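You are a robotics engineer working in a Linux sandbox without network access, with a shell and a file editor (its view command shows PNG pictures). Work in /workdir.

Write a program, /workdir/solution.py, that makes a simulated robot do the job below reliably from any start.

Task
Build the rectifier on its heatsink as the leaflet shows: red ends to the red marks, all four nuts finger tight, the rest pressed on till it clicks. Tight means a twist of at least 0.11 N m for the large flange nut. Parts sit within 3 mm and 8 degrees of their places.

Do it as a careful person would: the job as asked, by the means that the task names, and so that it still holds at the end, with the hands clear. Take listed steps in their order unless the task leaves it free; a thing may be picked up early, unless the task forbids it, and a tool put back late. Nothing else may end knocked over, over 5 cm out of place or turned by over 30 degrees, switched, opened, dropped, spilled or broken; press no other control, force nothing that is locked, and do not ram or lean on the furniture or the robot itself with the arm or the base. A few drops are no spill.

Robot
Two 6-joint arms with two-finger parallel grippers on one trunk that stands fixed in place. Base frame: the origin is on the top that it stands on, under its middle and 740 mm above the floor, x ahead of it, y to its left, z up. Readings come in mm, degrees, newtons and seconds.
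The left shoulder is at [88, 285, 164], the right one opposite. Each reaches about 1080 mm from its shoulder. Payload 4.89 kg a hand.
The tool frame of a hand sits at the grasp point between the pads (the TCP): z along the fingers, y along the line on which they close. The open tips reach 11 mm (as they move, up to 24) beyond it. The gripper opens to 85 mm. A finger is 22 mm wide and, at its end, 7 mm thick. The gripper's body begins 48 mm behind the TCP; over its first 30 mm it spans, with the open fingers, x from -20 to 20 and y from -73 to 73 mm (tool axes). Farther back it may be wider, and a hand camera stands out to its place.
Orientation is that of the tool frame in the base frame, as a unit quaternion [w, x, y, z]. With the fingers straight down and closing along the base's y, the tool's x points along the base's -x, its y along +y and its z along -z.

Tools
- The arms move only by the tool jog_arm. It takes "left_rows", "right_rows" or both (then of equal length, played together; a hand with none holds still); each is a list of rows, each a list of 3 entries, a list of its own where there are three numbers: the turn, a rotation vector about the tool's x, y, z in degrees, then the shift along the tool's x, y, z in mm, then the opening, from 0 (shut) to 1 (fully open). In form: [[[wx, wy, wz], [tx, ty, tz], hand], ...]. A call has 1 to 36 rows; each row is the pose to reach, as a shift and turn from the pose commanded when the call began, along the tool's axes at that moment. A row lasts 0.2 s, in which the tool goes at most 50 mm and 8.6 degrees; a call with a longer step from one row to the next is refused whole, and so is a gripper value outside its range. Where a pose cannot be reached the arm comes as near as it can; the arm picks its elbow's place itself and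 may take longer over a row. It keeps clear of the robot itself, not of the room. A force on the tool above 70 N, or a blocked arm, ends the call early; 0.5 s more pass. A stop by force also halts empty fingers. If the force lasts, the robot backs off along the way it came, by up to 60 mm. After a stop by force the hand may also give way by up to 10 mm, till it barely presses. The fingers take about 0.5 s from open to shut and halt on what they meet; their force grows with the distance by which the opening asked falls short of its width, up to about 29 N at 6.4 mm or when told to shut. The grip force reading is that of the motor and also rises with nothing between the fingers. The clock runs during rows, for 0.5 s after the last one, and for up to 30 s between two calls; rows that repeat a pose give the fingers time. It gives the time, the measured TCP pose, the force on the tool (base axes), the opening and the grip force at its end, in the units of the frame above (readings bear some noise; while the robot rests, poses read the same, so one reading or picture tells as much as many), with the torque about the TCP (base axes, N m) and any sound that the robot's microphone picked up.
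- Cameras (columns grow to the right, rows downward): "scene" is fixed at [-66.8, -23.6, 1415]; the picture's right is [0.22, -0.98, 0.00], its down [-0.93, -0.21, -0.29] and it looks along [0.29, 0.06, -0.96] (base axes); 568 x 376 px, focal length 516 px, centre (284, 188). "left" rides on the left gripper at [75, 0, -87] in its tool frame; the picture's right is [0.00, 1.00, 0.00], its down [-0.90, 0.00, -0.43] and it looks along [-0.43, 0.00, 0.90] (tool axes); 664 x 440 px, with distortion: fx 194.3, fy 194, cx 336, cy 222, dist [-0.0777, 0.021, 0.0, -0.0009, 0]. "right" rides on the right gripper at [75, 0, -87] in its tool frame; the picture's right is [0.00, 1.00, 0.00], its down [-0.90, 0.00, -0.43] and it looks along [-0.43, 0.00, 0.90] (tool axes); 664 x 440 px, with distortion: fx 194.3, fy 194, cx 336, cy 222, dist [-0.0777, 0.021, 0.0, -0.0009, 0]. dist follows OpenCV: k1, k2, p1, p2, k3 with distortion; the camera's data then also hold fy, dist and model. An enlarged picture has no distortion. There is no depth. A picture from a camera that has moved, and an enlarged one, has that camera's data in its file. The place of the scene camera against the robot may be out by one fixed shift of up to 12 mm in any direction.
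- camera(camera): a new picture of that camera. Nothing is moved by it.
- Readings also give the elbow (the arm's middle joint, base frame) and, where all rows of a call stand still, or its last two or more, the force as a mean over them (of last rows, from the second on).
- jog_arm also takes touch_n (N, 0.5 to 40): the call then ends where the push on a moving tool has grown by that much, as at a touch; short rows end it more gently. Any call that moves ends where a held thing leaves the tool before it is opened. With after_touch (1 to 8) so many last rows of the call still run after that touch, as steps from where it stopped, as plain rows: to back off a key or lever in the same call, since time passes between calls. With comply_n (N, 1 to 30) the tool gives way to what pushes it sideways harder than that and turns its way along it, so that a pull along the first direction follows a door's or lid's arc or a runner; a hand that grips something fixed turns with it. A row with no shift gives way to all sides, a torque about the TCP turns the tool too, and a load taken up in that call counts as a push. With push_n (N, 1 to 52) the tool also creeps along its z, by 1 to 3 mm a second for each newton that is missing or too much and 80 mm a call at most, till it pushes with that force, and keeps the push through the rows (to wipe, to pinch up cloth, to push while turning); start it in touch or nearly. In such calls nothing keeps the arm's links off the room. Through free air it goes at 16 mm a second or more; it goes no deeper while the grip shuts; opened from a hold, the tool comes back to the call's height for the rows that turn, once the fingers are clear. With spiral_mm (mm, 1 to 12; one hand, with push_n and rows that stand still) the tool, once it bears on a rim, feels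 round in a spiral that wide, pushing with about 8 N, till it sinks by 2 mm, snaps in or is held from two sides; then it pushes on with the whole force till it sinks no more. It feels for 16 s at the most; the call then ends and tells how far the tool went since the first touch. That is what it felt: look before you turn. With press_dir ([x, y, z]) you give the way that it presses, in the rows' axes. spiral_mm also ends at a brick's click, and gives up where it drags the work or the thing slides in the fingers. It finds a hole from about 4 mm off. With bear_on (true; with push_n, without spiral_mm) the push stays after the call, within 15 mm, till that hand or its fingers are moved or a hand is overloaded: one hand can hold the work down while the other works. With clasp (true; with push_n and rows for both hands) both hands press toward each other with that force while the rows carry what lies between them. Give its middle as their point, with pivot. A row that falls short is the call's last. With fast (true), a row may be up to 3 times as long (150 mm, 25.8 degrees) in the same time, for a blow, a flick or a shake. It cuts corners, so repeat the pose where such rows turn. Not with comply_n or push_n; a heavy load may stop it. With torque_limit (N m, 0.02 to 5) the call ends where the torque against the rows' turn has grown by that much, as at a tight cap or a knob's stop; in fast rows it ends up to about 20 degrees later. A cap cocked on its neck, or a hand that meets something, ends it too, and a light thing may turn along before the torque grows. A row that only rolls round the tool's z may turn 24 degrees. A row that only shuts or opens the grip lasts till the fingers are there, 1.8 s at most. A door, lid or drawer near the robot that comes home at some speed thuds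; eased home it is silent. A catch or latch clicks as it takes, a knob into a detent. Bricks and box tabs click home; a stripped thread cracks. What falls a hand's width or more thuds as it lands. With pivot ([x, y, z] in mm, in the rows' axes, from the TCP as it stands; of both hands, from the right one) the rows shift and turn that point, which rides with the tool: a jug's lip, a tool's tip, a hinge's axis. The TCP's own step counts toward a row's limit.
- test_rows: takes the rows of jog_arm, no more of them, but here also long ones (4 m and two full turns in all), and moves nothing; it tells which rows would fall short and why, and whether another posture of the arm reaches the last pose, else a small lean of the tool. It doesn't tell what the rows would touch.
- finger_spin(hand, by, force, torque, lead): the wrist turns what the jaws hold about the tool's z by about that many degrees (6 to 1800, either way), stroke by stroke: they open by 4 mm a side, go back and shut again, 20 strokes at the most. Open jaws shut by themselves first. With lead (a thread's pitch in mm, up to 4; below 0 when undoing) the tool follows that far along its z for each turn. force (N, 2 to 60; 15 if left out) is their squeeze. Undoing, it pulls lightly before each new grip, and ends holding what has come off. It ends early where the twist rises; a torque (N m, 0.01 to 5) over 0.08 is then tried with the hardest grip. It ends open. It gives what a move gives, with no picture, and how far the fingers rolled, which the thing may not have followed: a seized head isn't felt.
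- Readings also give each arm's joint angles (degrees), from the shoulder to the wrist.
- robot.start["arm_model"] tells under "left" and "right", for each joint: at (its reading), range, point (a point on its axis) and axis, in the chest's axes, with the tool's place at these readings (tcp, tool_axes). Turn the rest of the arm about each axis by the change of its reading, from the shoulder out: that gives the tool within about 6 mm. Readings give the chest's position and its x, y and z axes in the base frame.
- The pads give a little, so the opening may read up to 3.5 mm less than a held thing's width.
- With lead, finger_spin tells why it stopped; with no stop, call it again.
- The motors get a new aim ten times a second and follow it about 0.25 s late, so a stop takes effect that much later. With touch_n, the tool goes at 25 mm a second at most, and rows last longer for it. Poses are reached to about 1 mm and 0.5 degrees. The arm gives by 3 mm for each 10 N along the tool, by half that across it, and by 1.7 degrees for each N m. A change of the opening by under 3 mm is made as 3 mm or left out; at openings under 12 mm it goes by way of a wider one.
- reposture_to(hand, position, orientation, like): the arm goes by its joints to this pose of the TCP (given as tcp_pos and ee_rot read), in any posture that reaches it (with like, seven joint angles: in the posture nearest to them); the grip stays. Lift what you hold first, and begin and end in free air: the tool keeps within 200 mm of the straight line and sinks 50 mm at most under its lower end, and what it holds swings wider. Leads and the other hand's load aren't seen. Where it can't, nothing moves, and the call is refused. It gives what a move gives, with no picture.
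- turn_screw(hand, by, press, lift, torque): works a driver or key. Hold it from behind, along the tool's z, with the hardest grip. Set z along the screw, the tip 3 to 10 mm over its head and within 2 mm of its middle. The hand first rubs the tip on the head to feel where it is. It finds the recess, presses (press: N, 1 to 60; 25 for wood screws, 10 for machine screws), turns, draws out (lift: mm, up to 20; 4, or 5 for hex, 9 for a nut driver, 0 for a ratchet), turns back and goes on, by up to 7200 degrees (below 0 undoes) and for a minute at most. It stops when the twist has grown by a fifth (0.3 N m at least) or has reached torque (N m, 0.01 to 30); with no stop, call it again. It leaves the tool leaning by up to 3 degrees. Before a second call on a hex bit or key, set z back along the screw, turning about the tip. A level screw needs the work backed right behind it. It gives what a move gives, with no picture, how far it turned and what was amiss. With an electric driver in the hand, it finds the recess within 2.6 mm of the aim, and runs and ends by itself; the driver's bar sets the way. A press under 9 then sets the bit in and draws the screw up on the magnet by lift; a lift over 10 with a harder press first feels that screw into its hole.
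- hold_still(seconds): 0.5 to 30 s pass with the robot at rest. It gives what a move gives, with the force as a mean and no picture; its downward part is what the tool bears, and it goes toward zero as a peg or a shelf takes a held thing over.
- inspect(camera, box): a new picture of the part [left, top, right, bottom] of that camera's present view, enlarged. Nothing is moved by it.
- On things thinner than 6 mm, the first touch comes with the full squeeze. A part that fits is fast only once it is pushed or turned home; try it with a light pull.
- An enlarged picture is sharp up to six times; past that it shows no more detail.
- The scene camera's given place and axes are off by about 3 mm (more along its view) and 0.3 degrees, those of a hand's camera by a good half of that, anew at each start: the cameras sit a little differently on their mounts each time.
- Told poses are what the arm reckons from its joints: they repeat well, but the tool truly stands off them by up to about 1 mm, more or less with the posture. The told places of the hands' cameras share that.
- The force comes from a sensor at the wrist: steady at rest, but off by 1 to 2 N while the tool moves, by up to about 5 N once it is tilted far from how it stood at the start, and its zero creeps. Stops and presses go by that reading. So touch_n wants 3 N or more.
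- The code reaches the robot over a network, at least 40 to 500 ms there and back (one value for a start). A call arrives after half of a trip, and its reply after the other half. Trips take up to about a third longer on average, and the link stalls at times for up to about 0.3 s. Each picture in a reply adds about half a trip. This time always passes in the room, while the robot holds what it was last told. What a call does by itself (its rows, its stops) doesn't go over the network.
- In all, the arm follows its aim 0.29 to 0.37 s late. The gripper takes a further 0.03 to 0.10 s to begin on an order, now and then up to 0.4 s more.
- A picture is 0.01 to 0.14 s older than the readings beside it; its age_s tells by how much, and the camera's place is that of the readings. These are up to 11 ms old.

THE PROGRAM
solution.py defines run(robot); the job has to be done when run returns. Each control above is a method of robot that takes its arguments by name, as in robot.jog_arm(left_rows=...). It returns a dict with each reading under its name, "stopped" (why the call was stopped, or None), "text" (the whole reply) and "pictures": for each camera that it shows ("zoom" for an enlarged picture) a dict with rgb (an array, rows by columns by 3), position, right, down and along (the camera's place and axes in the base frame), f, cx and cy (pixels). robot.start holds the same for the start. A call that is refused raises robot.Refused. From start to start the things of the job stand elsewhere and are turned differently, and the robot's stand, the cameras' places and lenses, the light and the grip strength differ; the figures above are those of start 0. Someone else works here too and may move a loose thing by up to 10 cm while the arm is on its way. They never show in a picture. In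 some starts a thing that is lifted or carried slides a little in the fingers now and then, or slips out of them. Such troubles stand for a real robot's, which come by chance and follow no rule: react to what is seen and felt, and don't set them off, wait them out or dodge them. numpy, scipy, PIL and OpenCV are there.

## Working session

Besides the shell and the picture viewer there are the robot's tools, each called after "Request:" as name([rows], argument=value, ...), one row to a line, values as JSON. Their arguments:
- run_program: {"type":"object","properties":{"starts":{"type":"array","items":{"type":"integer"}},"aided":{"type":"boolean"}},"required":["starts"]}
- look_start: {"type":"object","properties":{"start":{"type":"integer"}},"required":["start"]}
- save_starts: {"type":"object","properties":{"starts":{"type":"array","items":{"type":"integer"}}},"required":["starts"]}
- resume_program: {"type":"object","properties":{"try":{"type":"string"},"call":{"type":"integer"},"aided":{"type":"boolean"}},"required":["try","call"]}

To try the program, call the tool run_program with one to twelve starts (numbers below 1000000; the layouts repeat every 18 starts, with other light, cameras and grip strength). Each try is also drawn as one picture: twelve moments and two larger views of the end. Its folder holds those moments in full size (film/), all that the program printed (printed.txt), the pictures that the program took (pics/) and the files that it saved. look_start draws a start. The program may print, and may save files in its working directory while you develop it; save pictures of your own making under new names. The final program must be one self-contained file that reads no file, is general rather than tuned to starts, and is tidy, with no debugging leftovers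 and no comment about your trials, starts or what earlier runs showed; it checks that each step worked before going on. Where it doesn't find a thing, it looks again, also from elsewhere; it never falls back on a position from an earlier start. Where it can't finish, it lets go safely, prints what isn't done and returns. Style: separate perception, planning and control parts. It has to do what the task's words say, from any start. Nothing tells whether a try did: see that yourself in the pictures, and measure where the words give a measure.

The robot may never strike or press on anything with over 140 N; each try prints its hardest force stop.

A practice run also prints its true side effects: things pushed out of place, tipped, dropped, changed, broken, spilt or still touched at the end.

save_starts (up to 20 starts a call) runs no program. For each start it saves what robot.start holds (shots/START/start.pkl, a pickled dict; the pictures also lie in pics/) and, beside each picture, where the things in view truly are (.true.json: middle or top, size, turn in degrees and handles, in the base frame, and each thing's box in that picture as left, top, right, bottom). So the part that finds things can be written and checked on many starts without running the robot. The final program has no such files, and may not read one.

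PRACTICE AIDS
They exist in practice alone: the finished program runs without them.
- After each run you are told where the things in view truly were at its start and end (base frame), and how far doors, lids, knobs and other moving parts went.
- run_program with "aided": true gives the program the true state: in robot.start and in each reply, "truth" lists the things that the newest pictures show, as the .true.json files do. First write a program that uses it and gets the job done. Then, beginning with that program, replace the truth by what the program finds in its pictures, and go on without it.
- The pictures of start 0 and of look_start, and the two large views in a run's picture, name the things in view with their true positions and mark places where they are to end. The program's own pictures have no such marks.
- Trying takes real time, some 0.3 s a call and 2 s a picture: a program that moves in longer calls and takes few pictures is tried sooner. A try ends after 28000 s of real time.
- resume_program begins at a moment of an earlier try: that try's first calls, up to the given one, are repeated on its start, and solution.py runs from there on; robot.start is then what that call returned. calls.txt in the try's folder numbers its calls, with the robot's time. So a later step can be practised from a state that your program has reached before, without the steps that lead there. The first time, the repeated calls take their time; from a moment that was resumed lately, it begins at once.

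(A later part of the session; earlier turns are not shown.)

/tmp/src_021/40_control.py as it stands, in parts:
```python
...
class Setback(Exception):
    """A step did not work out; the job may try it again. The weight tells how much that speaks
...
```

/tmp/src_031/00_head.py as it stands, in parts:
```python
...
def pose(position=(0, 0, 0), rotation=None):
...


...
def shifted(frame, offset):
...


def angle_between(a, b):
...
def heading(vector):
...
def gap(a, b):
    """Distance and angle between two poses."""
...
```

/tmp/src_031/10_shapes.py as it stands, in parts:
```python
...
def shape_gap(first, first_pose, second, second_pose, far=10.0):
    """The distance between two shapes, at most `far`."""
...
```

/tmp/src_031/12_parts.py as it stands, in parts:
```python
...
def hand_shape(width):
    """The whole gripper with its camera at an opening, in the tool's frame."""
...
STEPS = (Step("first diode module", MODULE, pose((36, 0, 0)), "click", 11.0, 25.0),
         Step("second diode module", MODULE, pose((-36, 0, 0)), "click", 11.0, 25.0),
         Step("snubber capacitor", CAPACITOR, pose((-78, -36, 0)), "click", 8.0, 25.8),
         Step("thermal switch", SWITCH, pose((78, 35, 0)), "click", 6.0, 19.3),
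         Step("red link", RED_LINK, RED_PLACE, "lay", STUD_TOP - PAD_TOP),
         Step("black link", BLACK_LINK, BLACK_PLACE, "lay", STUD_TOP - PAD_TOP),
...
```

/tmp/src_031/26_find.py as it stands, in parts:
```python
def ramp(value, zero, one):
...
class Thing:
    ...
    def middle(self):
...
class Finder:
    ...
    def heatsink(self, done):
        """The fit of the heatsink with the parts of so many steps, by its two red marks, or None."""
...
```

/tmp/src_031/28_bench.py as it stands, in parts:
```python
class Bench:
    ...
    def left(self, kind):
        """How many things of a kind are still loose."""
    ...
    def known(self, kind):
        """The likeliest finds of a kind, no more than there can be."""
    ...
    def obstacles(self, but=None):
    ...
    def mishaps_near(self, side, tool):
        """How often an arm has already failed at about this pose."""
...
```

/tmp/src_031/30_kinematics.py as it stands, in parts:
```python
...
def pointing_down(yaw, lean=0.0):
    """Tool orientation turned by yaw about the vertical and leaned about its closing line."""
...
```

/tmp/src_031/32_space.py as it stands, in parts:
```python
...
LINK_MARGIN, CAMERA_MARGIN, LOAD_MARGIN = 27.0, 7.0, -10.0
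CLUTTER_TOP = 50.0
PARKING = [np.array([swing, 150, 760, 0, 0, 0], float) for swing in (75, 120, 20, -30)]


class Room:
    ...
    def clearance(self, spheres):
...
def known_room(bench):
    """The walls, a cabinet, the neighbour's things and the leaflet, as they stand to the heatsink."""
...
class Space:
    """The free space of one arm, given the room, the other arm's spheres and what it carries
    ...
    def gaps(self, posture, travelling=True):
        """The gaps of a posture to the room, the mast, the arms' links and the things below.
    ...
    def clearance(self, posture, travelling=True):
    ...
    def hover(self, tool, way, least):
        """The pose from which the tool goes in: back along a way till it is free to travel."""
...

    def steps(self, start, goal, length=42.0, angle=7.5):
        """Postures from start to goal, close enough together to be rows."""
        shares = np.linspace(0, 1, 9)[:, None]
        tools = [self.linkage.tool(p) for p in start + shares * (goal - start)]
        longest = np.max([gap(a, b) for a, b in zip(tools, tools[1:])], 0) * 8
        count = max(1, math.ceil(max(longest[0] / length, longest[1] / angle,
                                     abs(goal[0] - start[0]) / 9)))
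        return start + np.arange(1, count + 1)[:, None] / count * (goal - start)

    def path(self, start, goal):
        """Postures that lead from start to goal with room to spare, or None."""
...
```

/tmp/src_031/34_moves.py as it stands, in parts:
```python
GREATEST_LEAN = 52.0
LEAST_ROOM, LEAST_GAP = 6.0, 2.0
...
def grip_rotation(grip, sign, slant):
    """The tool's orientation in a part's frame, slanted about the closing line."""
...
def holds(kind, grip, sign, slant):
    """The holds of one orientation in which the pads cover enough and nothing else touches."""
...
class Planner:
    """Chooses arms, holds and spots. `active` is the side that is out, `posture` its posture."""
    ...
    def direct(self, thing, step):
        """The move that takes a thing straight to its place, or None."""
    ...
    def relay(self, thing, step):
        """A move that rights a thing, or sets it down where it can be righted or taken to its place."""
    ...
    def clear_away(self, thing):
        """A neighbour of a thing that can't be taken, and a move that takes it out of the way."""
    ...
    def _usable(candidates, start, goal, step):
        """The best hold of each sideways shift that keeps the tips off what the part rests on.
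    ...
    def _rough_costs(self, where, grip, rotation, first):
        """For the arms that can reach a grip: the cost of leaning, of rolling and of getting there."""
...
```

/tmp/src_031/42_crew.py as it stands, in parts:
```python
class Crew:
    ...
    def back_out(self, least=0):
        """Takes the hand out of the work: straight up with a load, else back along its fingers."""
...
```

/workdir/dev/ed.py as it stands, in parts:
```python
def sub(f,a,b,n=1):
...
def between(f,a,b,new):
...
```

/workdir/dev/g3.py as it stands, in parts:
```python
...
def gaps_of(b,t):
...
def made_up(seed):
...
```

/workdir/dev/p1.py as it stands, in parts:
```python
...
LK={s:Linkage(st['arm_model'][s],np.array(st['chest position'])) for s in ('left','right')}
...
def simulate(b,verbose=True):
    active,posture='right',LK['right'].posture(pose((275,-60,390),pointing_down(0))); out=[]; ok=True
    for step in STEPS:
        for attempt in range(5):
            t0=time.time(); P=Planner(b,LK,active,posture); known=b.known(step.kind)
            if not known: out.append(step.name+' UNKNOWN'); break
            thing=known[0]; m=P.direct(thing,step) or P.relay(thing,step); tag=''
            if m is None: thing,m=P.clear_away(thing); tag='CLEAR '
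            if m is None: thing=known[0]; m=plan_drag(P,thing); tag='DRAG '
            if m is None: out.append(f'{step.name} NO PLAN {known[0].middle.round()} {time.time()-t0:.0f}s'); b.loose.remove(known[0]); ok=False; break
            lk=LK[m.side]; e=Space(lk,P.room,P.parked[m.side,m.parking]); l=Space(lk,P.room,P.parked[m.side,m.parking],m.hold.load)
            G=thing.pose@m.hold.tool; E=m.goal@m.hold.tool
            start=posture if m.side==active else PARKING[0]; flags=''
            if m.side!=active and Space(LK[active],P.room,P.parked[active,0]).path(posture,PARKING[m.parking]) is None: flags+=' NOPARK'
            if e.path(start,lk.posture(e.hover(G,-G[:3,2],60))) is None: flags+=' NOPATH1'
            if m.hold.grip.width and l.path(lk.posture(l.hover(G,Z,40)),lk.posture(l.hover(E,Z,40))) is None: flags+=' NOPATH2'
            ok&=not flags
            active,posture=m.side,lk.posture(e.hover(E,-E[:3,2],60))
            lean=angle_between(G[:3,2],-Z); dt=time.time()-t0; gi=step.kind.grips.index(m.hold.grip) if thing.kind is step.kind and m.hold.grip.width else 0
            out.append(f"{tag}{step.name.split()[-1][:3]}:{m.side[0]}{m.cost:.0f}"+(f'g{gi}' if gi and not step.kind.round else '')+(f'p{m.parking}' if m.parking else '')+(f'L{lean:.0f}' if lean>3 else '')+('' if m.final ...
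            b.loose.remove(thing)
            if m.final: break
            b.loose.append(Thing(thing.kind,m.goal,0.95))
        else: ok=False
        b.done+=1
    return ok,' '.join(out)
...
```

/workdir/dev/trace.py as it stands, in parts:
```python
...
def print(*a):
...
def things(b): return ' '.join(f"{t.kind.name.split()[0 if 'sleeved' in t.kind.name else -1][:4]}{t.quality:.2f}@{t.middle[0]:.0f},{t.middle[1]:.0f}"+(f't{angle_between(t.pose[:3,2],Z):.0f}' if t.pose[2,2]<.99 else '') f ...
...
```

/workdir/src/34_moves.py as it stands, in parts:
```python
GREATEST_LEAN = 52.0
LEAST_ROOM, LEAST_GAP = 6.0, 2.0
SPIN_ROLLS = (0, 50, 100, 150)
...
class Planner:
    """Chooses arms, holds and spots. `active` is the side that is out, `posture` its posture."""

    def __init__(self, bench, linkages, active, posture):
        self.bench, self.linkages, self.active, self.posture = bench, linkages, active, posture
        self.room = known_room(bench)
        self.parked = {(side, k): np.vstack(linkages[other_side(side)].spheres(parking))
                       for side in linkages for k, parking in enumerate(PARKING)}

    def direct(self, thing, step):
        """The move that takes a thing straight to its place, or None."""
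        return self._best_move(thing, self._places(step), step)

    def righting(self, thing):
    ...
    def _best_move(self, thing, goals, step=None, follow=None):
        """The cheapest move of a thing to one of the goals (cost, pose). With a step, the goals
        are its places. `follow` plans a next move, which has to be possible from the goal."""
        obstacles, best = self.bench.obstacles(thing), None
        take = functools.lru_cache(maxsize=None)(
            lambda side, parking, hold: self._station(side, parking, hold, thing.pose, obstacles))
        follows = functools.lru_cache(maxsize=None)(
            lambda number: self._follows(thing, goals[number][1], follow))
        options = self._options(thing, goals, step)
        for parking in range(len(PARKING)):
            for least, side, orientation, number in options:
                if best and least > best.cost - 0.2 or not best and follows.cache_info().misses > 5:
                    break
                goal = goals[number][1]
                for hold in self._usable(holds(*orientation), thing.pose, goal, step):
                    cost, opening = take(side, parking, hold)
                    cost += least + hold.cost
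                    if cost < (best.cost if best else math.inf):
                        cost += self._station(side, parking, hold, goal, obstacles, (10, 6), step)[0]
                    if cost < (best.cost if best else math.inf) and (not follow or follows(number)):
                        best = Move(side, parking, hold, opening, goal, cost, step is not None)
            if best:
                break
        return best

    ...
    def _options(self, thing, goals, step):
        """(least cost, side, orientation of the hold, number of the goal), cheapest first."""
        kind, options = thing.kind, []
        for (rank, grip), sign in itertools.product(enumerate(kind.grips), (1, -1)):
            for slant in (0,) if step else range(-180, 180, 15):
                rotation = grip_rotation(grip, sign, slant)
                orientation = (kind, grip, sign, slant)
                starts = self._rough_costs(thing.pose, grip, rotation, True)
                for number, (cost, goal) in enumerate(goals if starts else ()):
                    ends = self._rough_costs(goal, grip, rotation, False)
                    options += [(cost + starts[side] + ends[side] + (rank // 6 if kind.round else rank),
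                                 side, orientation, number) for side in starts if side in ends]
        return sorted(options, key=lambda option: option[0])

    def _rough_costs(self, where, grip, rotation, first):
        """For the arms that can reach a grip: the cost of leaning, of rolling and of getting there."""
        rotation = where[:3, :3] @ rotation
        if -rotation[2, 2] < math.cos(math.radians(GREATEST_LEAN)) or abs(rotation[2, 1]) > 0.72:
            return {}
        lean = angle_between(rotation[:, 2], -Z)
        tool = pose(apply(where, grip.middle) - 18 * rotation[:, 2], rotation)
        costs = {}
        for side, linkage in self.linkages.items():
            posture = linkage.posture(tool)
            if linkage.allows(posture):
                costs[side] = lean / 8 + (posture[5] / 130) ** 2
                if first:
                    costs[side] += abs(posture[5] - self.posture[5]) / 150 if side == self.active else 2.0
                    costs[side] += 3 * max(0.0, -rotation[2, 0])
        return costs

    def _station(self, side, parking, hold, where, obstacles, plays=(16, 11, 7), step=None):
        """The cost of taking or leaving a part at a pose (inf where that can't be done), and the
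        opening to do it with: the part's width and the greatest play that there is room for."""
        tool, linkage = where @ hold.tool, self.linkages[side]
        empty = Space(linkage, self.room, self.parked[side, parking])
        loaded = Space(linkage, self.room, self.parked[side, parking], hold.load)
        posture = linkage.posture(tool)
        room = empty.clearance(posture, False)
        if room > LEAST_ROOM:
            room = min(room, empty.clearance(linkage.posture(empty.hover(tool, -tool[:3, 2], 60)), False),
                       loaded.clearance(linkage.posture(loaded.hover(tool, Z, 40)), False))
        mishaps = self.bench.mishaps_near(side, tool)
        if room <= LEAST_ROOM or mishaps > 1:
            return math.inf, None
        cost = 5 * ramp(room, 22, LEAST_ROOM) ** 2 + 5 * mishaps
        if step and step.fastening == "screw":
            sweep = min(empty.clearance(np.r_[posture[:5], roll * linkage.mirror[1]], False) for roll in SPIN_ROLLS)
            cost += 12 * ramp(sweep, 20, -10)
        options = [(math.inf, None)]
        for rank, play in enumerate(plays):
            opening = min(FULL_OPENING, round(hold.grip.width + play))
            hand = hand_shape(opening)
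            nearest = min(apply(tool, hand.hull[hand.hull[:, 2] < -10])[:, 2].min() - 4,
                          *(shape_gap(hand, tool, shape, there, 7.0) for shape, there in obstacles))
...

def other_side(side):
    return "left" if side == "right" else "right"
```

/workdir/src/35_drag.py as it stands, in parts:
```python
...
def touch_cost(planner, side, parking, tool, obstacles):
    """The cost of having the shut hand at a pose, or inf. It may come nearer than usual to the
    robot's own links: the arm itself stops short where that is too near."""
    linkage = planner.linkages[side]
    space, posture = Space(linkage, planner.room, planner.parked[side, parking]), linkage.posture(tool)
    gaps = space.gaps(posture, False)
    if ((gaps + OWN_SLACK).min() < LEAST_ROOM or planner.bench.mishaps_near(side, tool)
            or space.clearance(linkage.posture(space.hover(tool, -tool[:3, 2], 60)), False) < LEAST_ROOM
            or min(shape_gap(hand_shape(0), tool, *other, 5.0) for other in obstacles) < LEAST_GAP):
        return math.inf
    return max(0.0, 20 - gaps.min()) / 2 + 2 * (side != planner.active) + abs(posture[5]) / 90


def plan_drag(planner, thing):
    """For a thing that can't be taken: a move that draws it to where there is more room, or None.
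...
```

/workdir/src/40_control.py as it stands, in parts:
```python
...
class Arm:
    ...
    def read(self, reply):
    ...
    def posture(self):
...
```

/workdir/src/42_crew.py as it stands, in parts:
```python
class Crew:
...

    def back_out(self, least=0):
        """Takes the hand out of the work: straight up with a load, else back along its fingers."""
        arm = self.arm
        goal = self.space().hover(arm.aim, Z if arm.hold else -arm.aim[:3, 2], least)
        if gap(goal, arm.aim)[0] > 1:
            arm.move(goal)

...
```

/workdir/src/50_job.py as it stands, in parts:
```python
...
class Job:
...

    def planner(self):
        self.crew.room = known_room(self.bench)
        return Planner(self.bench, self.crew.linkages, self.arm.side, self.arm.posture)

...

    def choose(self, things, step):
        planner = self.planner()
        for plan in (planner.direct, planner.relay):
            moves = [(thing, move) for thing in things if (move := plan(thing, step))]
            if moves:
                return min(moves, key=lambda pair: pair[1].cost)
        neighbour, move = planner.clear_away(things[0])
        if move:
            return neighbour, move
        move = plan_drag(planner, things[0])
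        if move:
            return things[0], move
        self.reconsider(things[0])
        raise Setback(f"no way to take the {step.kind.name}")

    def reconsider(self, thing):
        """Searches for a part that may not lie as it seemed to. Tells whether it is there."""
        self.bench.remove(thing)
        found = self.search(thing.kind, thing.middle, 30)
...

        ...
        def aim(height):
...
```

Request:
run_program(starts=[1,2])

```text
start 1: the program ran to its end; ended at 294 s after 191 calls; force stops 1, the hardest at 70 N; side effects: none; picture: runs/035_start1/film.png
truly, at the start (base frame, mm): red sleeved link middle [450.0, 380.0, 21.0], turned -165.0 degrees; black sleeved link middle [460.0, 41.0, 21.0], turned -52.0 degrees; diode module middle [164.0, -39.0, 18.0], turned 166.0 degrees; large flange nut middle [316.0, -302.0, 6.0], turned 135.0 degrees; large flange nut middle [383.0, -271.0, 6.0], turned 64.0 degrees; diode module middle [273.0, 334.0, 18.0], turned -24.0 degrees; large flange nut middle [308.0, 171.0, 6.0], turned 85.0 degrees; large flange nut middle [476.0, -224.0, 6.0], turned 20.0 degrees; terminal boot middle [357.0, -179.0, 14.0], turned -108.0 degrees; current sensor middle [159.0, -273.0, 9.0], turned -101.0 degrees; thermal switch middle [264.0, -257.0, 10.0], turned -146.0 degrees; snubber capacitor middle [217.0, -295.0, 13.0], turned -173.0 degrees; leaflet middle [629.0, 3.0, 133.0], turned -90.0 degrees; link rest middle [410.0, 260.0, 7.0], turned -90.0 degrees; finned heatsink middle [315.0, 25.0, 33.0], turned -90.0 degrees
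truly, at the end (base frame, mm): red sleeved link middle [451.0, 381.0, 21.0], turned -165.0 degrees; black sleeved link middle [460.0, 41.0, 21.0], turned -52.0 degrees; diode module middle [161.0, -55.0, 18.0], turned 164.0 degrees; large flange nut middle [316.0, -302.0, 6.0], turned 135.0 degrees; large flange nut middle [382.0, -285.0, 8.0], turned -16.0 degrees; diode module middle [273.0, 334.0, 18.0], turned -24.0 degrees; large flange nut middle [308.0, 171.0, 6.0], turned 85.0 degrees; large flange nut middle [476.0, -224.0, 6.0], turned 20.0 degrees; terminal boot middle [357.0, -180.0, 14.0], turned -107.0 degrees; current sensor middle [156.0, -265.0, 9.0], turned -97.0 degrees; thermal switch middle [264.0, -241.0, 8.0], turned 180.0 degrees; snubber capacitor middle [217.0, -295.0, 13.0], turned -173.0 degrees
[61] diode module lean 0 from [163.67, -39.47] way [0.0, -72.0] went [-2.0, -16.0, 0.0] turn 2
[93] snubber capacitor lean 25 from [216.94, -295.16] way [27.55, -66.52] went [0.0, 1.0, -0.0] turn 0
[146] thermal switch lean 0 from [263.48, -257.53] way [0.0, 72.0] went [-0.0, 17.0, -0.0] turn 180
[197] red sleeved link lean 0 from [450.24, 380.78] way [66.52, 27.55] went [1.0, 0.0, 0.0] turn 0
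[226] large flange nut lean 0 from [382.62, -269.82] way [0.0, -72.0] went [-65.0, -32.0, 0.0] turn 12
[255] terminal boot lean 0 from [356.72, -178.81] way [-72.0, 0.0] went [1.0, -1.0, 0.0] turn 1
[284] current sensor lean 0 from [158.97, -271.85] way [-27.55, 66.52] went [-3.0, 8.0, 0.0] turn 4

start 2: the program ran to its end; ended at 367 s after 227 calls; force stops 1, the hardest at 70 N; side effects: none; picture: runs/035_start2/film.png
truly, at the start (base frame, mm): red sleeved link middle [226.0, 363.0, 21.0], turned -14.0 degrees; black sleeved link middle [489.0, 233.0, 21.0], turned -98.0 degrees; diode module middle [125.0, 74.0, 18.0], turned 143.0 degrees; large flange nut middle [214.0, -190.0, 6.0], turned 172.0 degrees; large flange nut middle [316.0, 195.0, 6.0], turned 67.0 degrees; diode module middle [280.0, 285.0, 18.0], turned -90.0 degrees; large flange nut middle [142.0, -171.0, 6.0], turned -22.0 degrees; large flange nut middle [265.0, -117.0, 6.0], turned 43.0 degrees; terminal boot middle [421.0, -164.0, 14.0], turned 169.0 degrees; current sensor middle [153.0, -276.0, 9.0], turned 46.0 degrees; thermal switch middle [492.0, -69.0, 10.0], turned 3.0 degrees; snubber capacitor middle [466.0, -16.0, 13.0], turned -128.0 degrees; leaflet middle [629.0, 25.0, 133.0], turned -90.0 degrees; link rest middle [410.0, 260.0, 7.0], turned -90.0 degrees; vent grille middle [415.0, -600.0, 8.0], turned -87.0 degrees; finned heatsink middle [315.0, 25.0, 33.0], turned -90.0 degrees
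truly, at the end (base frame, mm): red sleeved link middle [276.0, 364.0, 21.0], turned -15.0 degrees; black sleeved link middle [489.0, 233.0, 21.0], turned -98.0 degrees; diode module middle [154.0, 133.0, 18.0], turned 154.0 degrees; large flange nut middle [214.0, -190.0, 6.0], turned 172.0 degrees; large flange nut middle [316.0, 195.0, 6.0], turned 67.0 degrees; diode module middle [280.0, 285.0, 18.0], turned -90.0 degrees; large flange nut middle [265.0, -117.0, 6.0], turned 43.0 degrees; terminal boot middle [402.0, -161.0, 6.0], turned -11.0 degrees; current sensor middle [153.0, -276.0, 9.0], turned 46.0 degrees; thermal switch middle [476.0, -74.0, 8.0], turned -70.0 degrees; snubber capacitor middle [478.0, 5.0, 7.0], turned -112.0 degrees
[57] diode module lean 0 from [124.83, 73.99] way [27.55, 66.52] went [29.0, 59.0, 0.0] turn 10
[122] snubber capacitor lean 0 from [465.87, -15.92] way [0.0, 72.0] went [12.0, 21.0, -6.0] turn 170
[205] thermal switch lean 0 from [491.43, -69.39] way [-66.52, -27.55] went [-16.0, -5.0, -2.0] turn 90
[234] red sleeved link lean 0 from [225.45, 362.45] way [72.0, 0.0] went [50.0, 1.0, 0.0] turn 2
[284] large flange nut lean 0 from [141.71, -170.95] way [27.55, 66.52] went [1.0, 15.0, 3.0] turn 151
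[326] terminal boot lean 0 from [420.6, -164.05] way [-72.0, 0.0] went [-19.0, 4.0, -8.0] turn 179
[360] current sensor lean 25 from [152.44, -276.52] way [72.0, 0.0] went [-0.0, -0.0, -0.0] turn 0
```

```bash
cd /workdir && grep -E "push_n|PRINT" runs/035_start1/trace.txt | cut -c1-320 | head -40
```

```text
[  54.8]   #42 jog_arm r 21 {'push_n': 6.0, 'press_dir': [0.0007382251586733953, 0.0027308329040357307, 0.9999959987796276]} [163.7, -61.3, 50.2] F [-0.2, -0.3, 0.8] w 0.0 stopped in row 13 (right hand): the force on the tool passed its limit at 70 N (the readin stops so far: 1, the hardest at 70 N
[  60.8] PRINT diode module lean 0 from [163.67, -39.47] way [0.0, -72.0] went [-2.0, -16.0, 0.0] turn 2
[  86.9]   #62 jog_arm r 21 {'push_n': 6.0, 'press_dir': [-0.42195563997586144, -0.0004323315983359236, 0.9066163747594403]} [248.4, -361.2, 40.6] F [-2.0, 1.4, 0.4] w 0.0  stops so far: 1, the hardest at 70 N
[  93.0] PRINT snubber capacitor lean 25 from [216.94, -295.16] way [27.55, -66.52] went [0.0, 1.0, -0.0] turn 0
[ 116.6]   #80 jog_arm r 21 {'push_n': 6.0, 'press_dir': [0.002001993994018018, 0.001997994006017982, 0.9999960000120002]} [263.4, -185.3, 25.7] F [0.1, -0.3, -0.8] w 0.0  stops so far: 1, the hardest at 70 N
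[ 145.7] PRINT thermal switch lean 0 from [263.48, -257.53] way [0.0, 72.0] went [-0.0, 17.0, -0.0] turn 180
[ 190.4]   #135 jog_arm l 21 {'push_n': 6.0, 'press_dir': [-0.017900289807551387, -0.002729129407718938, 0.9998360522993164]} [527.4, 418.7, 24.8] F [-0.1, 0.6, 0.1] w 0.0  stops so far: 1, the hardest at 70 N
[ 196.7] PRINT red sleeved link lean 0 from [450.24, 380.78] way [66.52, 27.55] went [1.0, 0.0, 0.0] turn 0
[ 218.5]   #147 jog_arm l 21 {'push_n': 6.0, 'press_dir': [-0.0017303423320459003, 0.0010010410027193948, 0.9999980019141663]} [383.3, -340.5, 23.0] F [0.2, 4.7, 5.8] w 0.0  stops so far: 1, the hardest at 70 N
[ 225.7] PRINT large flange nut lean 0 from [382.62, -269.82] way [0.0, -72.0] went [-65.0, -32.0, 0.0] turn 12
[ 249.2]   #166 jog_arm l 21 {'push_n': 6.0, 'press_dir': [0.0010064972096215533, 0.0017288540539026282, 0.9999979990115118]} [284.8, -178.4, 32.6] F [0.5, 0.2, -0.2] w 0.0  stops so far: 1, the hardest at 70 N
[ 255.2] PRINT terminal boot lean 0 from [356.72, -178.81] way [-72.0, 0.0] went [1.0, -1.0, 0.0] turn 1
[ 276.5]   #182 jog_arm l 21 {'push_n': 6.0, 'press_dir': [-0.0028288429952125736, 4.00119235532178e-06, 0.9999959988076448]} [130.9, -205.6, 26.3] F [0.4, 0.2, 0.2] w 0.0  stops so far: 1, the hardest at 70 N
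[ 283.6] PRINT current sensor lean 0 from [158.97, -271.85] way [-27.55, 66.52] went [-3.0, 8.0, 0.0] turn 4
```

```bash
cd /workdir && cat dev/p4.py; python3 dev/g3.py stats; cat dev/x3.py | head -50
```

```text
__name__='x'; exec(open('/workdir/dev/p1.py').read())
def why(b,thing,top=3):
    kind=thing.kind; P=Planner(b,LK,'right',LK['right'].posture(pose((275,-60,390),pointing_down(0)))); rows=[]; obs=b.obstacles(thing)
    for gi,grip in enumerate(kind.grips):
      for sign in (1,-1):
        for slant in range(-180,180,15):
            R=grip_rotation(grip,sign,slant)
            for side in P._rough_costs(thing.pose,grip,R,True):
                for h in P._usable(holds(kind,grip,sign,slant),thing.pose,thing.pose,None):
                    T=thing.pose@h.tool; lk=LK[side]; e=Space(lk,P.room,P.parked[side,0]); l=Space(lk,P.room,P.parked[side,0],h.load)
                    g=np.min([e.gaps(lk.posture(T),False),e.gaps(lk.posture(e.hover(T,-T[:3,2],60)),False),l.gaps(lk.posture(l.hover(T,-T[:3,2],40)),False)],0)
                    hand=hand_shape(round(grip.width+7)); gs=[shape_gap(hand,T,s,p,7.0) for s,p in obs]
                    rows.append((min(g.min()-6,min(gs)-2),side,gi,sign,slant,g.round(),round(min(gs),1),int(np.argmin(gs)),round(angle_between(T[:3,2],-Z))))
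    rows.sort(key=lambda r:-r[0])
    print('   heatsink',b.heatsink[:2,3].round(),'thing',thing.middle.round(),round(heading(thing.pose[:3,1])),len(rows),'ok',sum(r[0]>0 for r in rows))
    for r in rows[:top]: print('     ',round(r[0],1),*r[1:])
def state(run,start,call):
    st=pickle.load(open(glob.glob(f'/workdir/runs/{run:03d}_start{start}*/states.pkl')[0],'rb')); st=st[max(c for c in st if c<=call)]
    b=Bench(st['H']); b.leaflet=st['leaflet']; b.done=st['done']; b.looks[:]=st['looks']; b.loose=[Thing(kind_of(k),*r) for k,*r in st['loose']]; return b
[[ -5.   5.  16.  82.  85.   8.  42.]
 [ -2.   8.  17.  82.  94.  34.  45.]
 [ -1.  10.  17.  96.  95.  55.  47.]
 [  0.  13.  18. 106.  98.  67.  82.]
 [  1.  13.  18. 109. 103.  69.  90.]
 [  1.  14.  20. 111. 104.  70.  93.]
 [  2.  18.  20. 116. 104.  73.  95.]
 [  6.  18.  22. 116. 105.  73.  96.]
 [  6.  20.  23. 117. 105.  74. 100.]
 [  9.  20.  25. 117. 114.  76. 103.]
 [ 11.  21.  25. 123. 129.  79. 104.]
 [ 12.  21.  27. 125. 145.  81. 105.]
 [ 13.  22.  27. 127. 146.  87. 106.]
 [ 13.  22.  27. 132. 149.  88. 110.]]
def HOOK(job):
    crew=job.crew; crew.raise_hands(); crew.use('right'); arm=crew.arm; arm.mount_share=1
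    rng=np.random.default_rng(6); out=[]; robot=arm.robot
    free=Room([(X,5000)],[(pose((4000,0,0)),(0,0,0),(1,1,1))],[(pose((4000,0,0)),(0,0,0),(1,1,1))])
    for which,home,width in (('left',pose((330,120,390),pointing_down(0)),50),('left',pose((330,120,390),pointing_down(0)),10),('right',pose((330,-120,390),pointing_down(0)),50),('right',pose((330,-120,390),pointing_down(0)),10)):
        arm.set_opening(width); crew.go(home); arm.open_to(width)
        space=crew.space(); lk=arm.linkage; p0=lk.posture(arm.aim); n=0; space.room=free
        c=crew.arms[which].linkage.base[:2]
        for trial in range(4000):
            if n>=100: break
            a=rng.uniform(-110,0)*(1 if which=='left' else -1); away=turn(Z*a)@X
            lean=rng.uniform(10,65); mis=rng.uniform(-50,50) if lean else rng.uniform(-180,180)
            up=rng.random()<0.8
            R=pointing_down(a+mis+(180 if not up else 0),lean if up else -lean)
            if lean and R[:,2]@away>0: R=pointing_down(a+mis+(180 if not up else 0),-lean if up else lean)
            z=rng.uniform(12,50) if rng.random()<0.4 else rng.uniform(50,160)
            line=[pose((*(c+r*away[:2]),z),R) for r in np.linspace(244,76,25)]
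            qs=[lk.posture(t) for t in line]
            g=np.array([space.gaps(q,False)[1:4] for q in qs])
            if g[0].min()<25 or not np.isfinite(g[:17]).all() or gap(line[0],home)[1]>150: continue
            ps=[p0+(qs[0]-p0)*s for s in np.linspace(0,1,12)[1:]]
            if min(space.gaps(p,False)[1:4].min() for p in ps)<20: continue
            poses=[lk.tool(p) for p in ps]+line
            rows=[[turn_vector(inverse(arm.aim)@t).tolist(),(inverse(arm.aim)@t)[:3,3].tolist(),width/85] for t in poses]
            try: text=robot.test_rows(right_rows=rows)['text']
            except robot.Refused as e: text='REFUSED '+str(e)
            out.append(dict(which=which,width=width,a=a,lean=lean,mis=mis,z=z,line=line,g=g,text=text)); n+=1
    pickle.dump(dict(out=out,other=crew.arms['left'].posture),open('x2.pkl','wb'))
```

```bash
cd /workdir && cat > dev/g11.py <<'EOF'
import sys; cases=sys.argv[1:]; sys.argv=['x','none']
exec(open('/workdir/dev/p4.py').read()); exec(open('/workdir/dev/g3.py').read())
def why2(b,thing,top=3):
    kind=thing.kind; P=Planner(b,LK,'right',LK['right'].posture(pose((275,-60,390),pointing_down(0)))); rows=[]; obs=b.obstacles(thing)
    for gi,grip in enumerate(kind.grips):
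      for sign in (1,-1):
        for slant in range(-180,180,15):
            R=grip_rotation(grip,sign,slant)
            for side in P._rough_costs(thing.pose,grip,R,True):
                for h in P._usable(holds(kind,grip,sign,slant),thing.pose,thing.pose,None):
                  T=thing.pose@h.tool; lk=LK[side]
                  hand=hand_shape(round(grip.width+7)); gs=[shape_gap(hand,T,s,p,7.0) for s,p in obs]
                  best=None
                  for pk in range(4):
                    e=Space(lk,P.room,P.parked[side,pk])
                    g=e.gaps(lk.posture(T),False); g2=e.gaps(lk.posture(e.hover(T,-T[:3,2],60)),False)
                    r=(min(g.min()-6,g2.min()-6,min(gs)-2),side,pk,gi,sign,slant,g.round(),g2.round(),round(min(gs),1),int(np.argmin(gs)),round(angle_between(T[:3,2],-Z)))
                    if not best or r[0]>best[0]: best=r
                  rows.append(best)
    rows.sort(key=lambda r:-r[0])
    print('   heatsink',b.heatsink[:2,3].round(),'thing',thing.middle.round(),round(heading(thing.pose[:3,0])),len(rows),'ok',sum(r[0]>0 for r in rows))
    for r in rows[:top]: print('     ',round(r[0],1),*r[1:])
for c in cases:
    seed,x,y=map(int,c.split(',')); b=made_up(seed); t=min(b.loose,key=lambda t:np.linalg.norm(t.middle[:2]-(x,y)))
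    st=[k for k,s in enumerate(STEPS) if s.kind is t.kind][-1]
    b.done=st; b.loose=[u for u in b.loose if u is t or b.left(u.kind) and u.kind is not t.kind]
    print(seed,t.kind.name,gaps_of(b,t)[[0,1,-5,-4]].round()); why2(b,t,2)
EOF
(python3 dev/g11.py 1002,215,386 1034,95,318 1035,79,308 1042,128,328 1046,233,374 1050,161,-380 > /tmp/a.txt 2>&1 & python3 dev/g11.py 1053,430,641 2025,439,641 2043,183,450 2045,152,-368 2068,124,-319 > /tmp/b.txt 2>&1; wait); cat /tmp/a.txt /tmp/b.txt
```

```text
1002 black sleeved link [ 8. 75. 80. 96.]
   heatsink [314. 122.] thing [215. 386.  21.] 137 120 ok 0
      -18.7 left 0 1 1 -45 [194. 174. -13. 317.  53.] [188. 170.  34. 322.  53.] 4.3 7 45
      -18.7 left 0 1 -1 45 [194. 174. -13. 317.  53.] [188. 170.  34. 322.  53.] 7.0 0 45
1034 current sensor [80. 80. 80. 86.]
   heatsink [318. 322.] thing [ 95. 318.   8.] -120 130 ok 0
      -18.0 left 0 1 1 -45 [262. 172. -12. 336.  -2.] [251. 175.  77. 338.  53.] -2.5 0 45
      -18.0 right 0 1 1 -45 [204.  97. 141. -12.  -2.] [183. 152. 140.  88.  53.] -2.5 0 45
1035 current sensor [ 80.  80.  80. 102.]
   heatsink [266. 274.] thing [ 79. 308.   8.] -87 127 ok 0
      -0.5 left 0 0 -1 -30 [195. 112.   6. 446.  53.] [179.  88.  36. 407.  53.] 7.0 0 30
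      -0.5 right 0 0 1 30 [277.  32. 108.   6.  53.] [267.  30. 107.  37.  53.] 7.0 0 30
1042 diode module [60. 80. 80. 92.]
   heatsink [315. 124.] thing [128. 328.  18.] -37 361 ok 2
      0.8 left 0 1 1 45 [174. 172.   7. 329.  22.] [169. 175.  61. 334.  53.] 7.0 0 45
      0.8 right 0 1 1 45 [179. 107. 141.   7.  22.] [181. 137. 141.  61.  53.] 7.0 0 45
1046 red sleeved link [ 67.  80.  80. 117.]
   heatsink [315.  25.] thing [233. 374.  21.] 134 128 ok 4
      1.8 left 0 1 1 -45 [187. 171.   8. 321.  53.] [170. 169.  55. 324.  53.] 7.0 0 45
      1.8 left 0 1 -1 45 [187. 171.   8. 321.  53.] [170. 169.  48. 324.  53.] 7.0 0 45
1050 current sensor [80. 80. 80. 90.]
   heatsink [317. -75.] thing [ 161. -380.    8.] -11 122 ok 0
      -14.4 right 0 0 -1 -30 [202. 130.  -8. 263.  53.] [194. 125.  19. 265.  53.] 7.0 0 30
      -14.4 left 0 0 1 30 [ 44.  60. 128.  -8.  53.] [ 46.  72. 131.  21.  53.] 7.0 0 30
1053 black sleeved link [ 55.  80.  22. 420.]
   heatsink [266. 274.] thing [430. 641.  21.] -56 99 ok 0
      -2.9 left 0 1 1 15 [ 49. 215.  51. 440.   9.] [ 70. 211.  50. 394.  13.] -0.9 6 15
      -4.8 left 0 1 1 15 [ 47. 214.  50. 439.  10.] [ 69. 210.  50. 393.  13.] -2.8 6 15
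2025 black sleeved link [ 76.  80.  72. 375.]
   heatsink [266. 274.] thing [439. 641.  21.] -2 128 ok 0
      -0.7 left 0 0 -1 -30 [ 39. 211.  60. 468.  13.] [ 73. 202.  54. 389.  21.] 1.3 6 30
      -0.9 left 0 0 1 15 [ 49. 221.  74. 458.   5.] [ 75. 218.  72. 404.   7.] 5.0 6 15
2043 red sleeved link [42. 14. 80. 89.]
   heatsink [266. 274.] thing [183. 450.  21.] 141 90 ok 0
      -10.6 left 0 0 1 45 [253. 312.  -5. 398.  22.] [255. 313.  38. 395.  22.] 7.0 0 45
      -10.6 left 0 0 -1 -45 [253. 312.  -5. 398.  22.] [255. 313.  38. 395.  22.] 7.0 0 45
2045 large flange nut [80. 80. 80. 97.]
   heatsink [315. -78.] thing [ 152. -368.    6.] 26 266 ok 0
      -8.2 right 0 3 1 45 [227. 172.  -2. 320.  53.] [218. 170.  51. 322.  53.] 7.0 0 45
      -8.2 right 0 3 -1 -45 [227. 172.  -2. 320.  53.] [218. 170.  51. 322.  53.] -6.0 13 45
2068 large flange nut [ 80.  80.  80. 111.]
   heatsink [315. 124.] thing [ 124. -319.    6.] 73 261 ok 6
      1.2 left 0 2 1 45 [ 69. 105. 142.   7.  40.] [ 81. 138. 141.  61.  53.] 7.0 0 45
      1.2 left 0 2 -1 -45 [ 69. 105. 142.   7.  40.] [ 81. 138. 141.  61.  53.] 7.0 0 45
```

```bash
cd /workdir && sed -i 's/for slant in range(-180,180,15):/for slant in range(-180,180,STEP):/; s/^def why2/import os; STEP=int(os.environ.get("STEP",15)); GREATEST_LEAN=float(os.environ.get("LEAN",52))\ndef why2/' dev/g11.py && export STEP=5 LEAN=66 && (python3 dev/g11.py 1002,215,386 1034,95,318 1035,79,308 1042,128,328 1046,233,374 1050,161,-380 > /tmp/a.txt 2>&1 & python3 dev/g11.py 1053,430,641 2025,439,641 2043,183,450 2045,152,-368 2068,124,-319 > /tmp/b.txt 2>&1; wait); cat /tmp/a.txt /tmp/b.txt
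```

```text
1002 black sleeved link [ 8. 75. 80. 96.]
   heatsink [314. 122.] thing [215. 386.  21.] 137 425 ok 0
      -14.3 left 0 0 1 60 [198. 282.  -8. 464.  34.] [139. 276.  56. 472.  53.] 7.0 0 60
      -15.4 left 0 0 1 55 [214. 284.  -9. 427.  48.] [165. 278.  42. 430.  53.] 7.0 0 55
1034 current sensor [80. 80. 80. 86.]
   heatsink [318. 322.] thing [ 95. 318.   8.] -120 491 ok 0
      -14.5 right 0 1 -1 40 [218.  94. 136.  -8.  11.] [207. 128. 136.  43.  53.] 7.0 0 40
      -14.5 right 0 1 1 -40 [218.  94. 136.  -8.  11.] [202. 142. 136.  71.  53.] 2.8 0 40
1035 current sensor [ 80.  80.  80. 102.]
   heatsink [266. 274.] thing [ 79. 308.   8.] -87 486 ok 12
      5.0 left 0 0 1 60 [201.  16.  12. 317.  16.] [185.  13.  81. 249.  53.] 7.0 0 60
      3.7 left 0 0 1 55 [204.  38.  10. 343.  30.] [190.  37.  78. 285.  53.] 7.0 0 55
1042 diode module [60. 80. 80. 92.]
   heatsink [315. 124.] thing [128. 328.  18.] -37 1311 ok 2
      0.8 left 0 1 1 45 [174. 172.   7. 329.  22.] [169. 175.  61. 334.  53.] 7.0 0 45
      0.8 right 0 1 1 45 [179. 107. 141.   7.  22.] [181. 137. 141.  61.  53.] 7.0 0 45
1046 red sleeved link [ 67.  80.  80. 117.]
   heatsink [315.  25.] thing [233. 374.  21.] 134 465 ok 13
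      4.9 left 0 0 1 60 [106. 263.  11. 460.  34.] [ 52. 259.  73. 469.  53.] 7.0 0 60
      3.8 left 0 0 1 55 [120. 264.  10. 425.  48.] [ 76. 261.  59. 429.  53.] 7.0 0 55
1050 current sensor [80. 80. 80. 90.]
   heatsink [317. -75.] thing [ 161. -380.    8.] -11 456 ok 0
      -8.4 right 0 0 1 60 [114. 202.  -2. 403.  16.] [ 39. 196.  92. 405.  53.] 7.0 0 60
      -10.5 right 0 0 1 55 [133. 203.  -5. 376.  30.] [ 58. 198.  70. 373.  53.] 7.0 0 55
1053 black sleeved link [ 55.  80.  22. 420.]
   heatsink [266. 274.] thing [430. 641.  21.] -56 350 ok 0
      -0.0 left 0 1 1 10 [ 55. 219.  61. 439.   6.] [ 79. 216.  61. 392.   8.] 2.0 6 10
      -0.4 left 0 1 1 10 [ 57. 220.  62. 441.   6.] [ 81. 217.  62. 393.   8.] 3.4 6 10
2025 black sleeved link [ 76.  80.  72. 375.]
   heatsink [266. 274.] thing [439. 641.  21.] -2 466 ok 12
      4.0 left 0 0 -1 -25 [ 42. 214.  65. 462.  10.] [ 70. 208.  61. 402.  15.] 6.6 6 25
      3.6 left 0 0 -1 -25 [ 42. 213.  65. 460.  11.] [ 72. 207.  60. 395.  16.] 5.6 6 25
2043 red sleeved link [42. 14. 80. 89.]
   heatsink [266. 274.] thing [183. 450.  21.] 141 361 ok 0
      -4.9 left 0 0 1 60 [237. 316.   1. 508.  22.] [233. 308.  69. 514.  22.] 7.0 0 60
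      -4.9 left 0 0 -1 -60 [237. 316.   1. 508.  22.] [197. 303.  88. 527.  22.] 7.0 0 60
2045 large flange nut [80. 80. 80. 97.]
   heatsink [315. -78.] thing [ 152. -368.    6.] 26 905 ok 0
      -5.5 left 0 3 1 55 [ 56. 114. 148.   0.   7.] [ 66. 145. 148.  78.  53.] -1.4 13 55
      -5.5 right 0 3 1 55 [185. 171.   0. 329.  31.] [151. 170.  78. 325.  53.] -1.4 13 55
2068 large flange nut [ 80.  80.  80. 111.]
   heatsink [315. 124.] thing [ 124. -319.    6.] 73 907 ok 16
      3.8 right 0 2 1 55 [129. 179.  10. 315.  31.] [137. 182.  86. 313.  53.] 7.0 0 55
      3.8 right 0 2 -1 -55 [129. 179.  10. 315.  31.] [148. 184.  88. 312.  53.] 7.0 0 55
```

```bash
cd /workdir && mkdir -p /tmp/drag && cp src/35_drag.py src/50_job.py src/40_control.py /tmp/drag/ && rm src/35_drag.py && cp /tmp/src_031/50_job.py /tmp/src_031/40_control.py src/ && diff -r src /tmp/src_031; python3 - <<'EOF'
import sys; sys.path.insert(0,'dev')
from ed import *
sub('34_moves.py','''GREATEST_LEAN = 52.0
LEAST_ROOM''','''LEAST_ROOM''')
sub('34_moves.py','''    """Chooses arms, holds and spots. `active` is the side that is out, `posture` its posture."""

''','''    """Chooses arms, holds and spots. `active` is the side that is out, `posture` its posture."""

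    greatest_lean, slant_step = 52.0, 15

''')
sub('34_moves.py','range(-180, 180, 15):','range(-180, 180, self.slant_step):')
sub('34_moves.py','math.radians(GREATEST_LEAN)','math.radians(self.greatest_lean)')
sub('34_moves.py','''            lambda side, parking, hold: self._station(side, parking, hold, thing.pose, obstacles))''',
'''            lambda side, parking, hold: self._take(side, parking, hold, thing.pose, obstacles))''')
between('34_moves.py','''    def _station(self''','''        if step and step.fastening == "screw":''','''    def _take(self, side, parking, hold, where, obstacles):
        return self._station(side, parking, hold, where, obstacles)

    def _station(self, side, parking, hold, where, obstacles, plays=(16, 11, 7), step=None, slack=0):
        """The cost of taking or leaving a part at a pose (inf where that can't be done), and the
        opening to do it with: the part's width and the greatest play that there is room for.
        The hand may be nearer to the arms' links than usual by the slack."""
        tool, linkage = where @ hold.tool, self.linkages[side]
        empty = Space(linkage, self.room, self.parked[side, parking])
        loaded = Space(linkage, self.room, self.parked[side, parking], hold.load)
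        posture = linkage.posture(tool)
        gaps = empty.gaps(posture, False)
        room = (gaps + slack * TO_LINKS).min()
        if room > LEAST_ROOM:
            lifted = loaded.lifted(tool, 40) if slack else loaded.hover(tool, Z, 40)
            room = min(room, empty.clearance(linkage.posture(empty.hover(tool, -tool[:3, 2], 60)), False),
                       (loaded.gaps(linkage.posture(lifted), False) + slack * TO_LINKS).min())
        mishaps = self.bench.mishaps_near(side, tool)
        if room <= LEAST_ROOM or mishaps > 1:
            return math.inf, None
        cost = 5 * ramp(room, 22, LEAST_ROOM) ** 2 + 5 * mishaps + max(0.0, LEAST_ROOM - gaps.min())
''')
sub('34_moves.py','''def other_side(side):''','''class BoldPlanner(Planner):
    """For a part that lies close to an arm's base: it tries more and steeper holds, and leaves
    it to the robot to stop short where the hand would come too near its links."""

    greatest_lean, slant_step = 62.0, 5

    def _take(self, side, parking, hold, where, obstacles):
        cost, opening = self._station(side, parking, hold, where, obstacles, slack=18)
        for back in (15, 35) if opening else ():
            there = shifted(where, -back * (where @ hold.tool)[:3, 2])
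            if min(shape_gap(hold.kind.shape, there, *other) for other in obstacles) < 0:
                return math.inf, None
        return cost, opening


def other_side(side):''')
sub('32_space.py','''CLUTTER_TOP = 50.0
''','''CLUTTER_TOP = 50.0
TO_LINKS = np.array([0, 0, 1, 1, 0])
''')
sub('32_space.py','''    def steps(self''','''    def lifted(self, tool, least):
        """The pose to lift a load to: straight up if there is room, else back along the fingers."""
        straight = self.hover(tool, Z, least)
        free = self.clearance(self.linkage.posture(straight), False) > 1
        return straight if free else self.hover(tool, -tool[:3, 2], least)

    def steps(self''')
between('42_crew.py','''    def back_out(self''','''        if gap(goal, arm.aim)''','''    def back_out(self, least=0):
        """Takes the hand out of the work: up with a load, else back along its fingers."""
        arm, space = self.arm, self.space()
        goal = space.lifted(arm.aim, least) if arm.hold else space.hover(arm.aim, -arm.aim[:3, 2], least)
''')
sub('50_job.py','''    def planner(self):
        self.crew.room = known_room(self.bench)
        return Planner(self.bench''','''    def planner(self, planner=Planner):
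        self.crew.room = known_room(self.bench)
        return planner(self.bench''')
between('50_job.py','''    def choose(self''','''    def reconsider(self''','''    def choose(self, things, step):
        """The thing to move next, and the move: one of the things if possible, else a neighbour."""
        for planner in (self.planner(), self.planner(BoldPlanner)):
            for plan in (planner.direct, planner.relay):
                moves = [(thing, move) for thing in things if (move := plan(thing, step))]
                if moves:
                    return min(moves, key=lambda pair: pair[1].cost)
            neighbour, move = planner.clear_away(things[0])
            if move:
                return neighbour, move
        self.reconsider(things[0])
        raise Setback(f"no way to take the {step.kind.name}")

''')
sub('dev/p1.py',"""thing=known[0]; m=plan_drag(P,thing); tag='DRAG '""","""thing=known[0]; P=BoldPlanner(b,LK,active,posture); m=P.direct(thing,step) or P.relay(thing,step); tag='BOLD '
            if m is None: thing,m=P.clear_away(thing); tag='BOLDCLEAR '""")
sub('dev/p1.py',"l.path(lk.posture(l.hover(G,Z,40))","l.path(lk.posture(l.lifted(G,40))")
EOF
(timeout 550 python3 dev/g3.py 1002,1034,1035,1042,1046,1050 > /tmp/a.txt 2>&1 &  timeout 550 python3 dev/g3.py 1053,2025,2043,2045,2068,1016 > /tmp/b.txt 2>&1; wait); cat /tmp/a.txt /tmp/b.txt
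```

```text
1002 12 True 9s mod:r1 mod:l3 cap:l4g1 swi:l0 lin:l0 BOLD lin:l43L40>relay[215. 386.][315. 462.](8s) lin:l2 1:l1 2:l0 3:l0 nut 4 UNKNOWN boo:l0 sen:l1
1034 8 True 11s mod:l4g1 mod:l1 cap:l0 swi:l0 lin:l1 lin:l1 1:l9L15>relay[101.  45.][338.   2.](3s) 1:l0 2:l4 3:l0 4:l0 boo:l1g1 BOLD sen:r36g1L40>relay[ 95. 318.][338.  22.](7s) sen:r1
1035 9 True 10s mod:l16g1L30>relay[154. 518.][346.  14.] mod:l1 mod:l2g1 cap:r2 swi:r0 lin:l2 lin:l21g1L45>relay[439. 636.][346.  14.](2s) lin:l1 1:r2 2:r5 3:l14 4:l0 boo:l0 BOLD sen:r13L20>relay[ 79. 308.][346.  14.](4s) sen:r0
1042 16 True 18s BOLD mod:r18g1L35>relay[128. 328.][355. -56.](14s) mod:r1 mod:r1 cap:r5g1 swi:r1 lin:r0 lin:l2 1:l0 2:l0 3:l0 4:l7L15>relay[ 144. -301.][355. -36.] 4:l0 boo:l0 sen:l1
1046 2 True 12s mod:r2 mod:r1 cap:r1 swi:r0 BOLD lin:r16g1L25>relay[233. 374.][275. 245.](6s) lin:r1g1 lin:r2 1:r7L15>relay[322. 153.][315. 225.](4s) 1:r0 2:r0 3:l2 4:l1 boo:l1 sen:l9g1L15>relay[ 125. -296.][ 316. -195.] sen:l1g1
1050 6 True 6s mod:r2g1 mod:r2 cap:r1 swi:r0 lin:r2 lin:r1 1:r0 2:r1 3:r0 4:r0 boo:r0 BOLD sen:r28L40>relay[ 161. -380.][ 338. -235.](5s) sen:r2g1
1053 9 False 19s mod:l16g2L30>relay[127. 543.][346.  14.] mod:l0 mod:l9g1 cap:r2 swi:r0 lin:r13L15>relay[248. 462.][346.  14.] lin:r1 black link NO PLAN [430. 641.  21.] 13s 1:r1 2:r0 3:l12 4:l1 boo:l1 sen:r15g1L15>relay[147. 299.][346.  14.] sen:r1
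2025 9 True 13s mod:l14g1L30>relay[136. 578.][346.  14.] mod:l1 mod:l2 cap:r2 swi:r0 lin:l10L15>relay[200. 518.][346.  14.] lin:l1 BOLD lin:l16L20>relay[439. 641.][346.  14.](6s) lin:l2 1:r9L15>relay[ 32. 278.][346.  14.] 1:r0 2:r0 3:r6L15>relay[ 13. 178.][346.  14.] 3:r0 4:r0 boo:r1 sen:r16g1L15>relay[140. 324.][346.  14.] sen:r1
2043 9 True 10s mod:l16g2L30>relay[ 69. 581.][346.  14.] mod:l0 mod:l1 cap:r2 swi:r0 BOLD lin:l26L40>relay[183. 450.][346.  14.](5s) lin:l1 lin:l17L30>relay[444. 620.][346.  14.] lin:l0 1:r9L15>relay[ 35. 272.][346.  14.] 1:r0 2:r0 3:l10 4:l0 boo:l0 sen:r2
2045 11 True 16s mod:r1 mod:r1 cap:r1 swi:r0 lin:r2 lin:r1 1:r4 2:r0 3:r0 BOLD 4:r24L50>relay[ 152. -368.][ 335. -238.](14s) 4:r0 boo:l2 sen:l1
2068 16 True 15s mod:r13g1L15>relay[188. 383.][395. -56.] mod:r1 mod:r2 cap:r1 swi:r0 lin:r1 lin:l3 1:l0 2:l0 3:l0 BOLD 4:l12L15>relay[ 124. -319.][375. -96.](12s) 4:l0 boo:l16L30>relay[87. 44.][335. -36.] boo:l2g1 sen:l1
1016 8 False 4s mod:l4g1 mod:l0 cap:l1 swi:l0 lin:l8L15>relay[237. 653.][358. -38.] lin:l2 lin:l1 1:l0 2:r7 NOPATH1 3:r0 4:r0 boo:r0 sen:r13L15>relay[168. 359.][358.  22.] sen:r0
```

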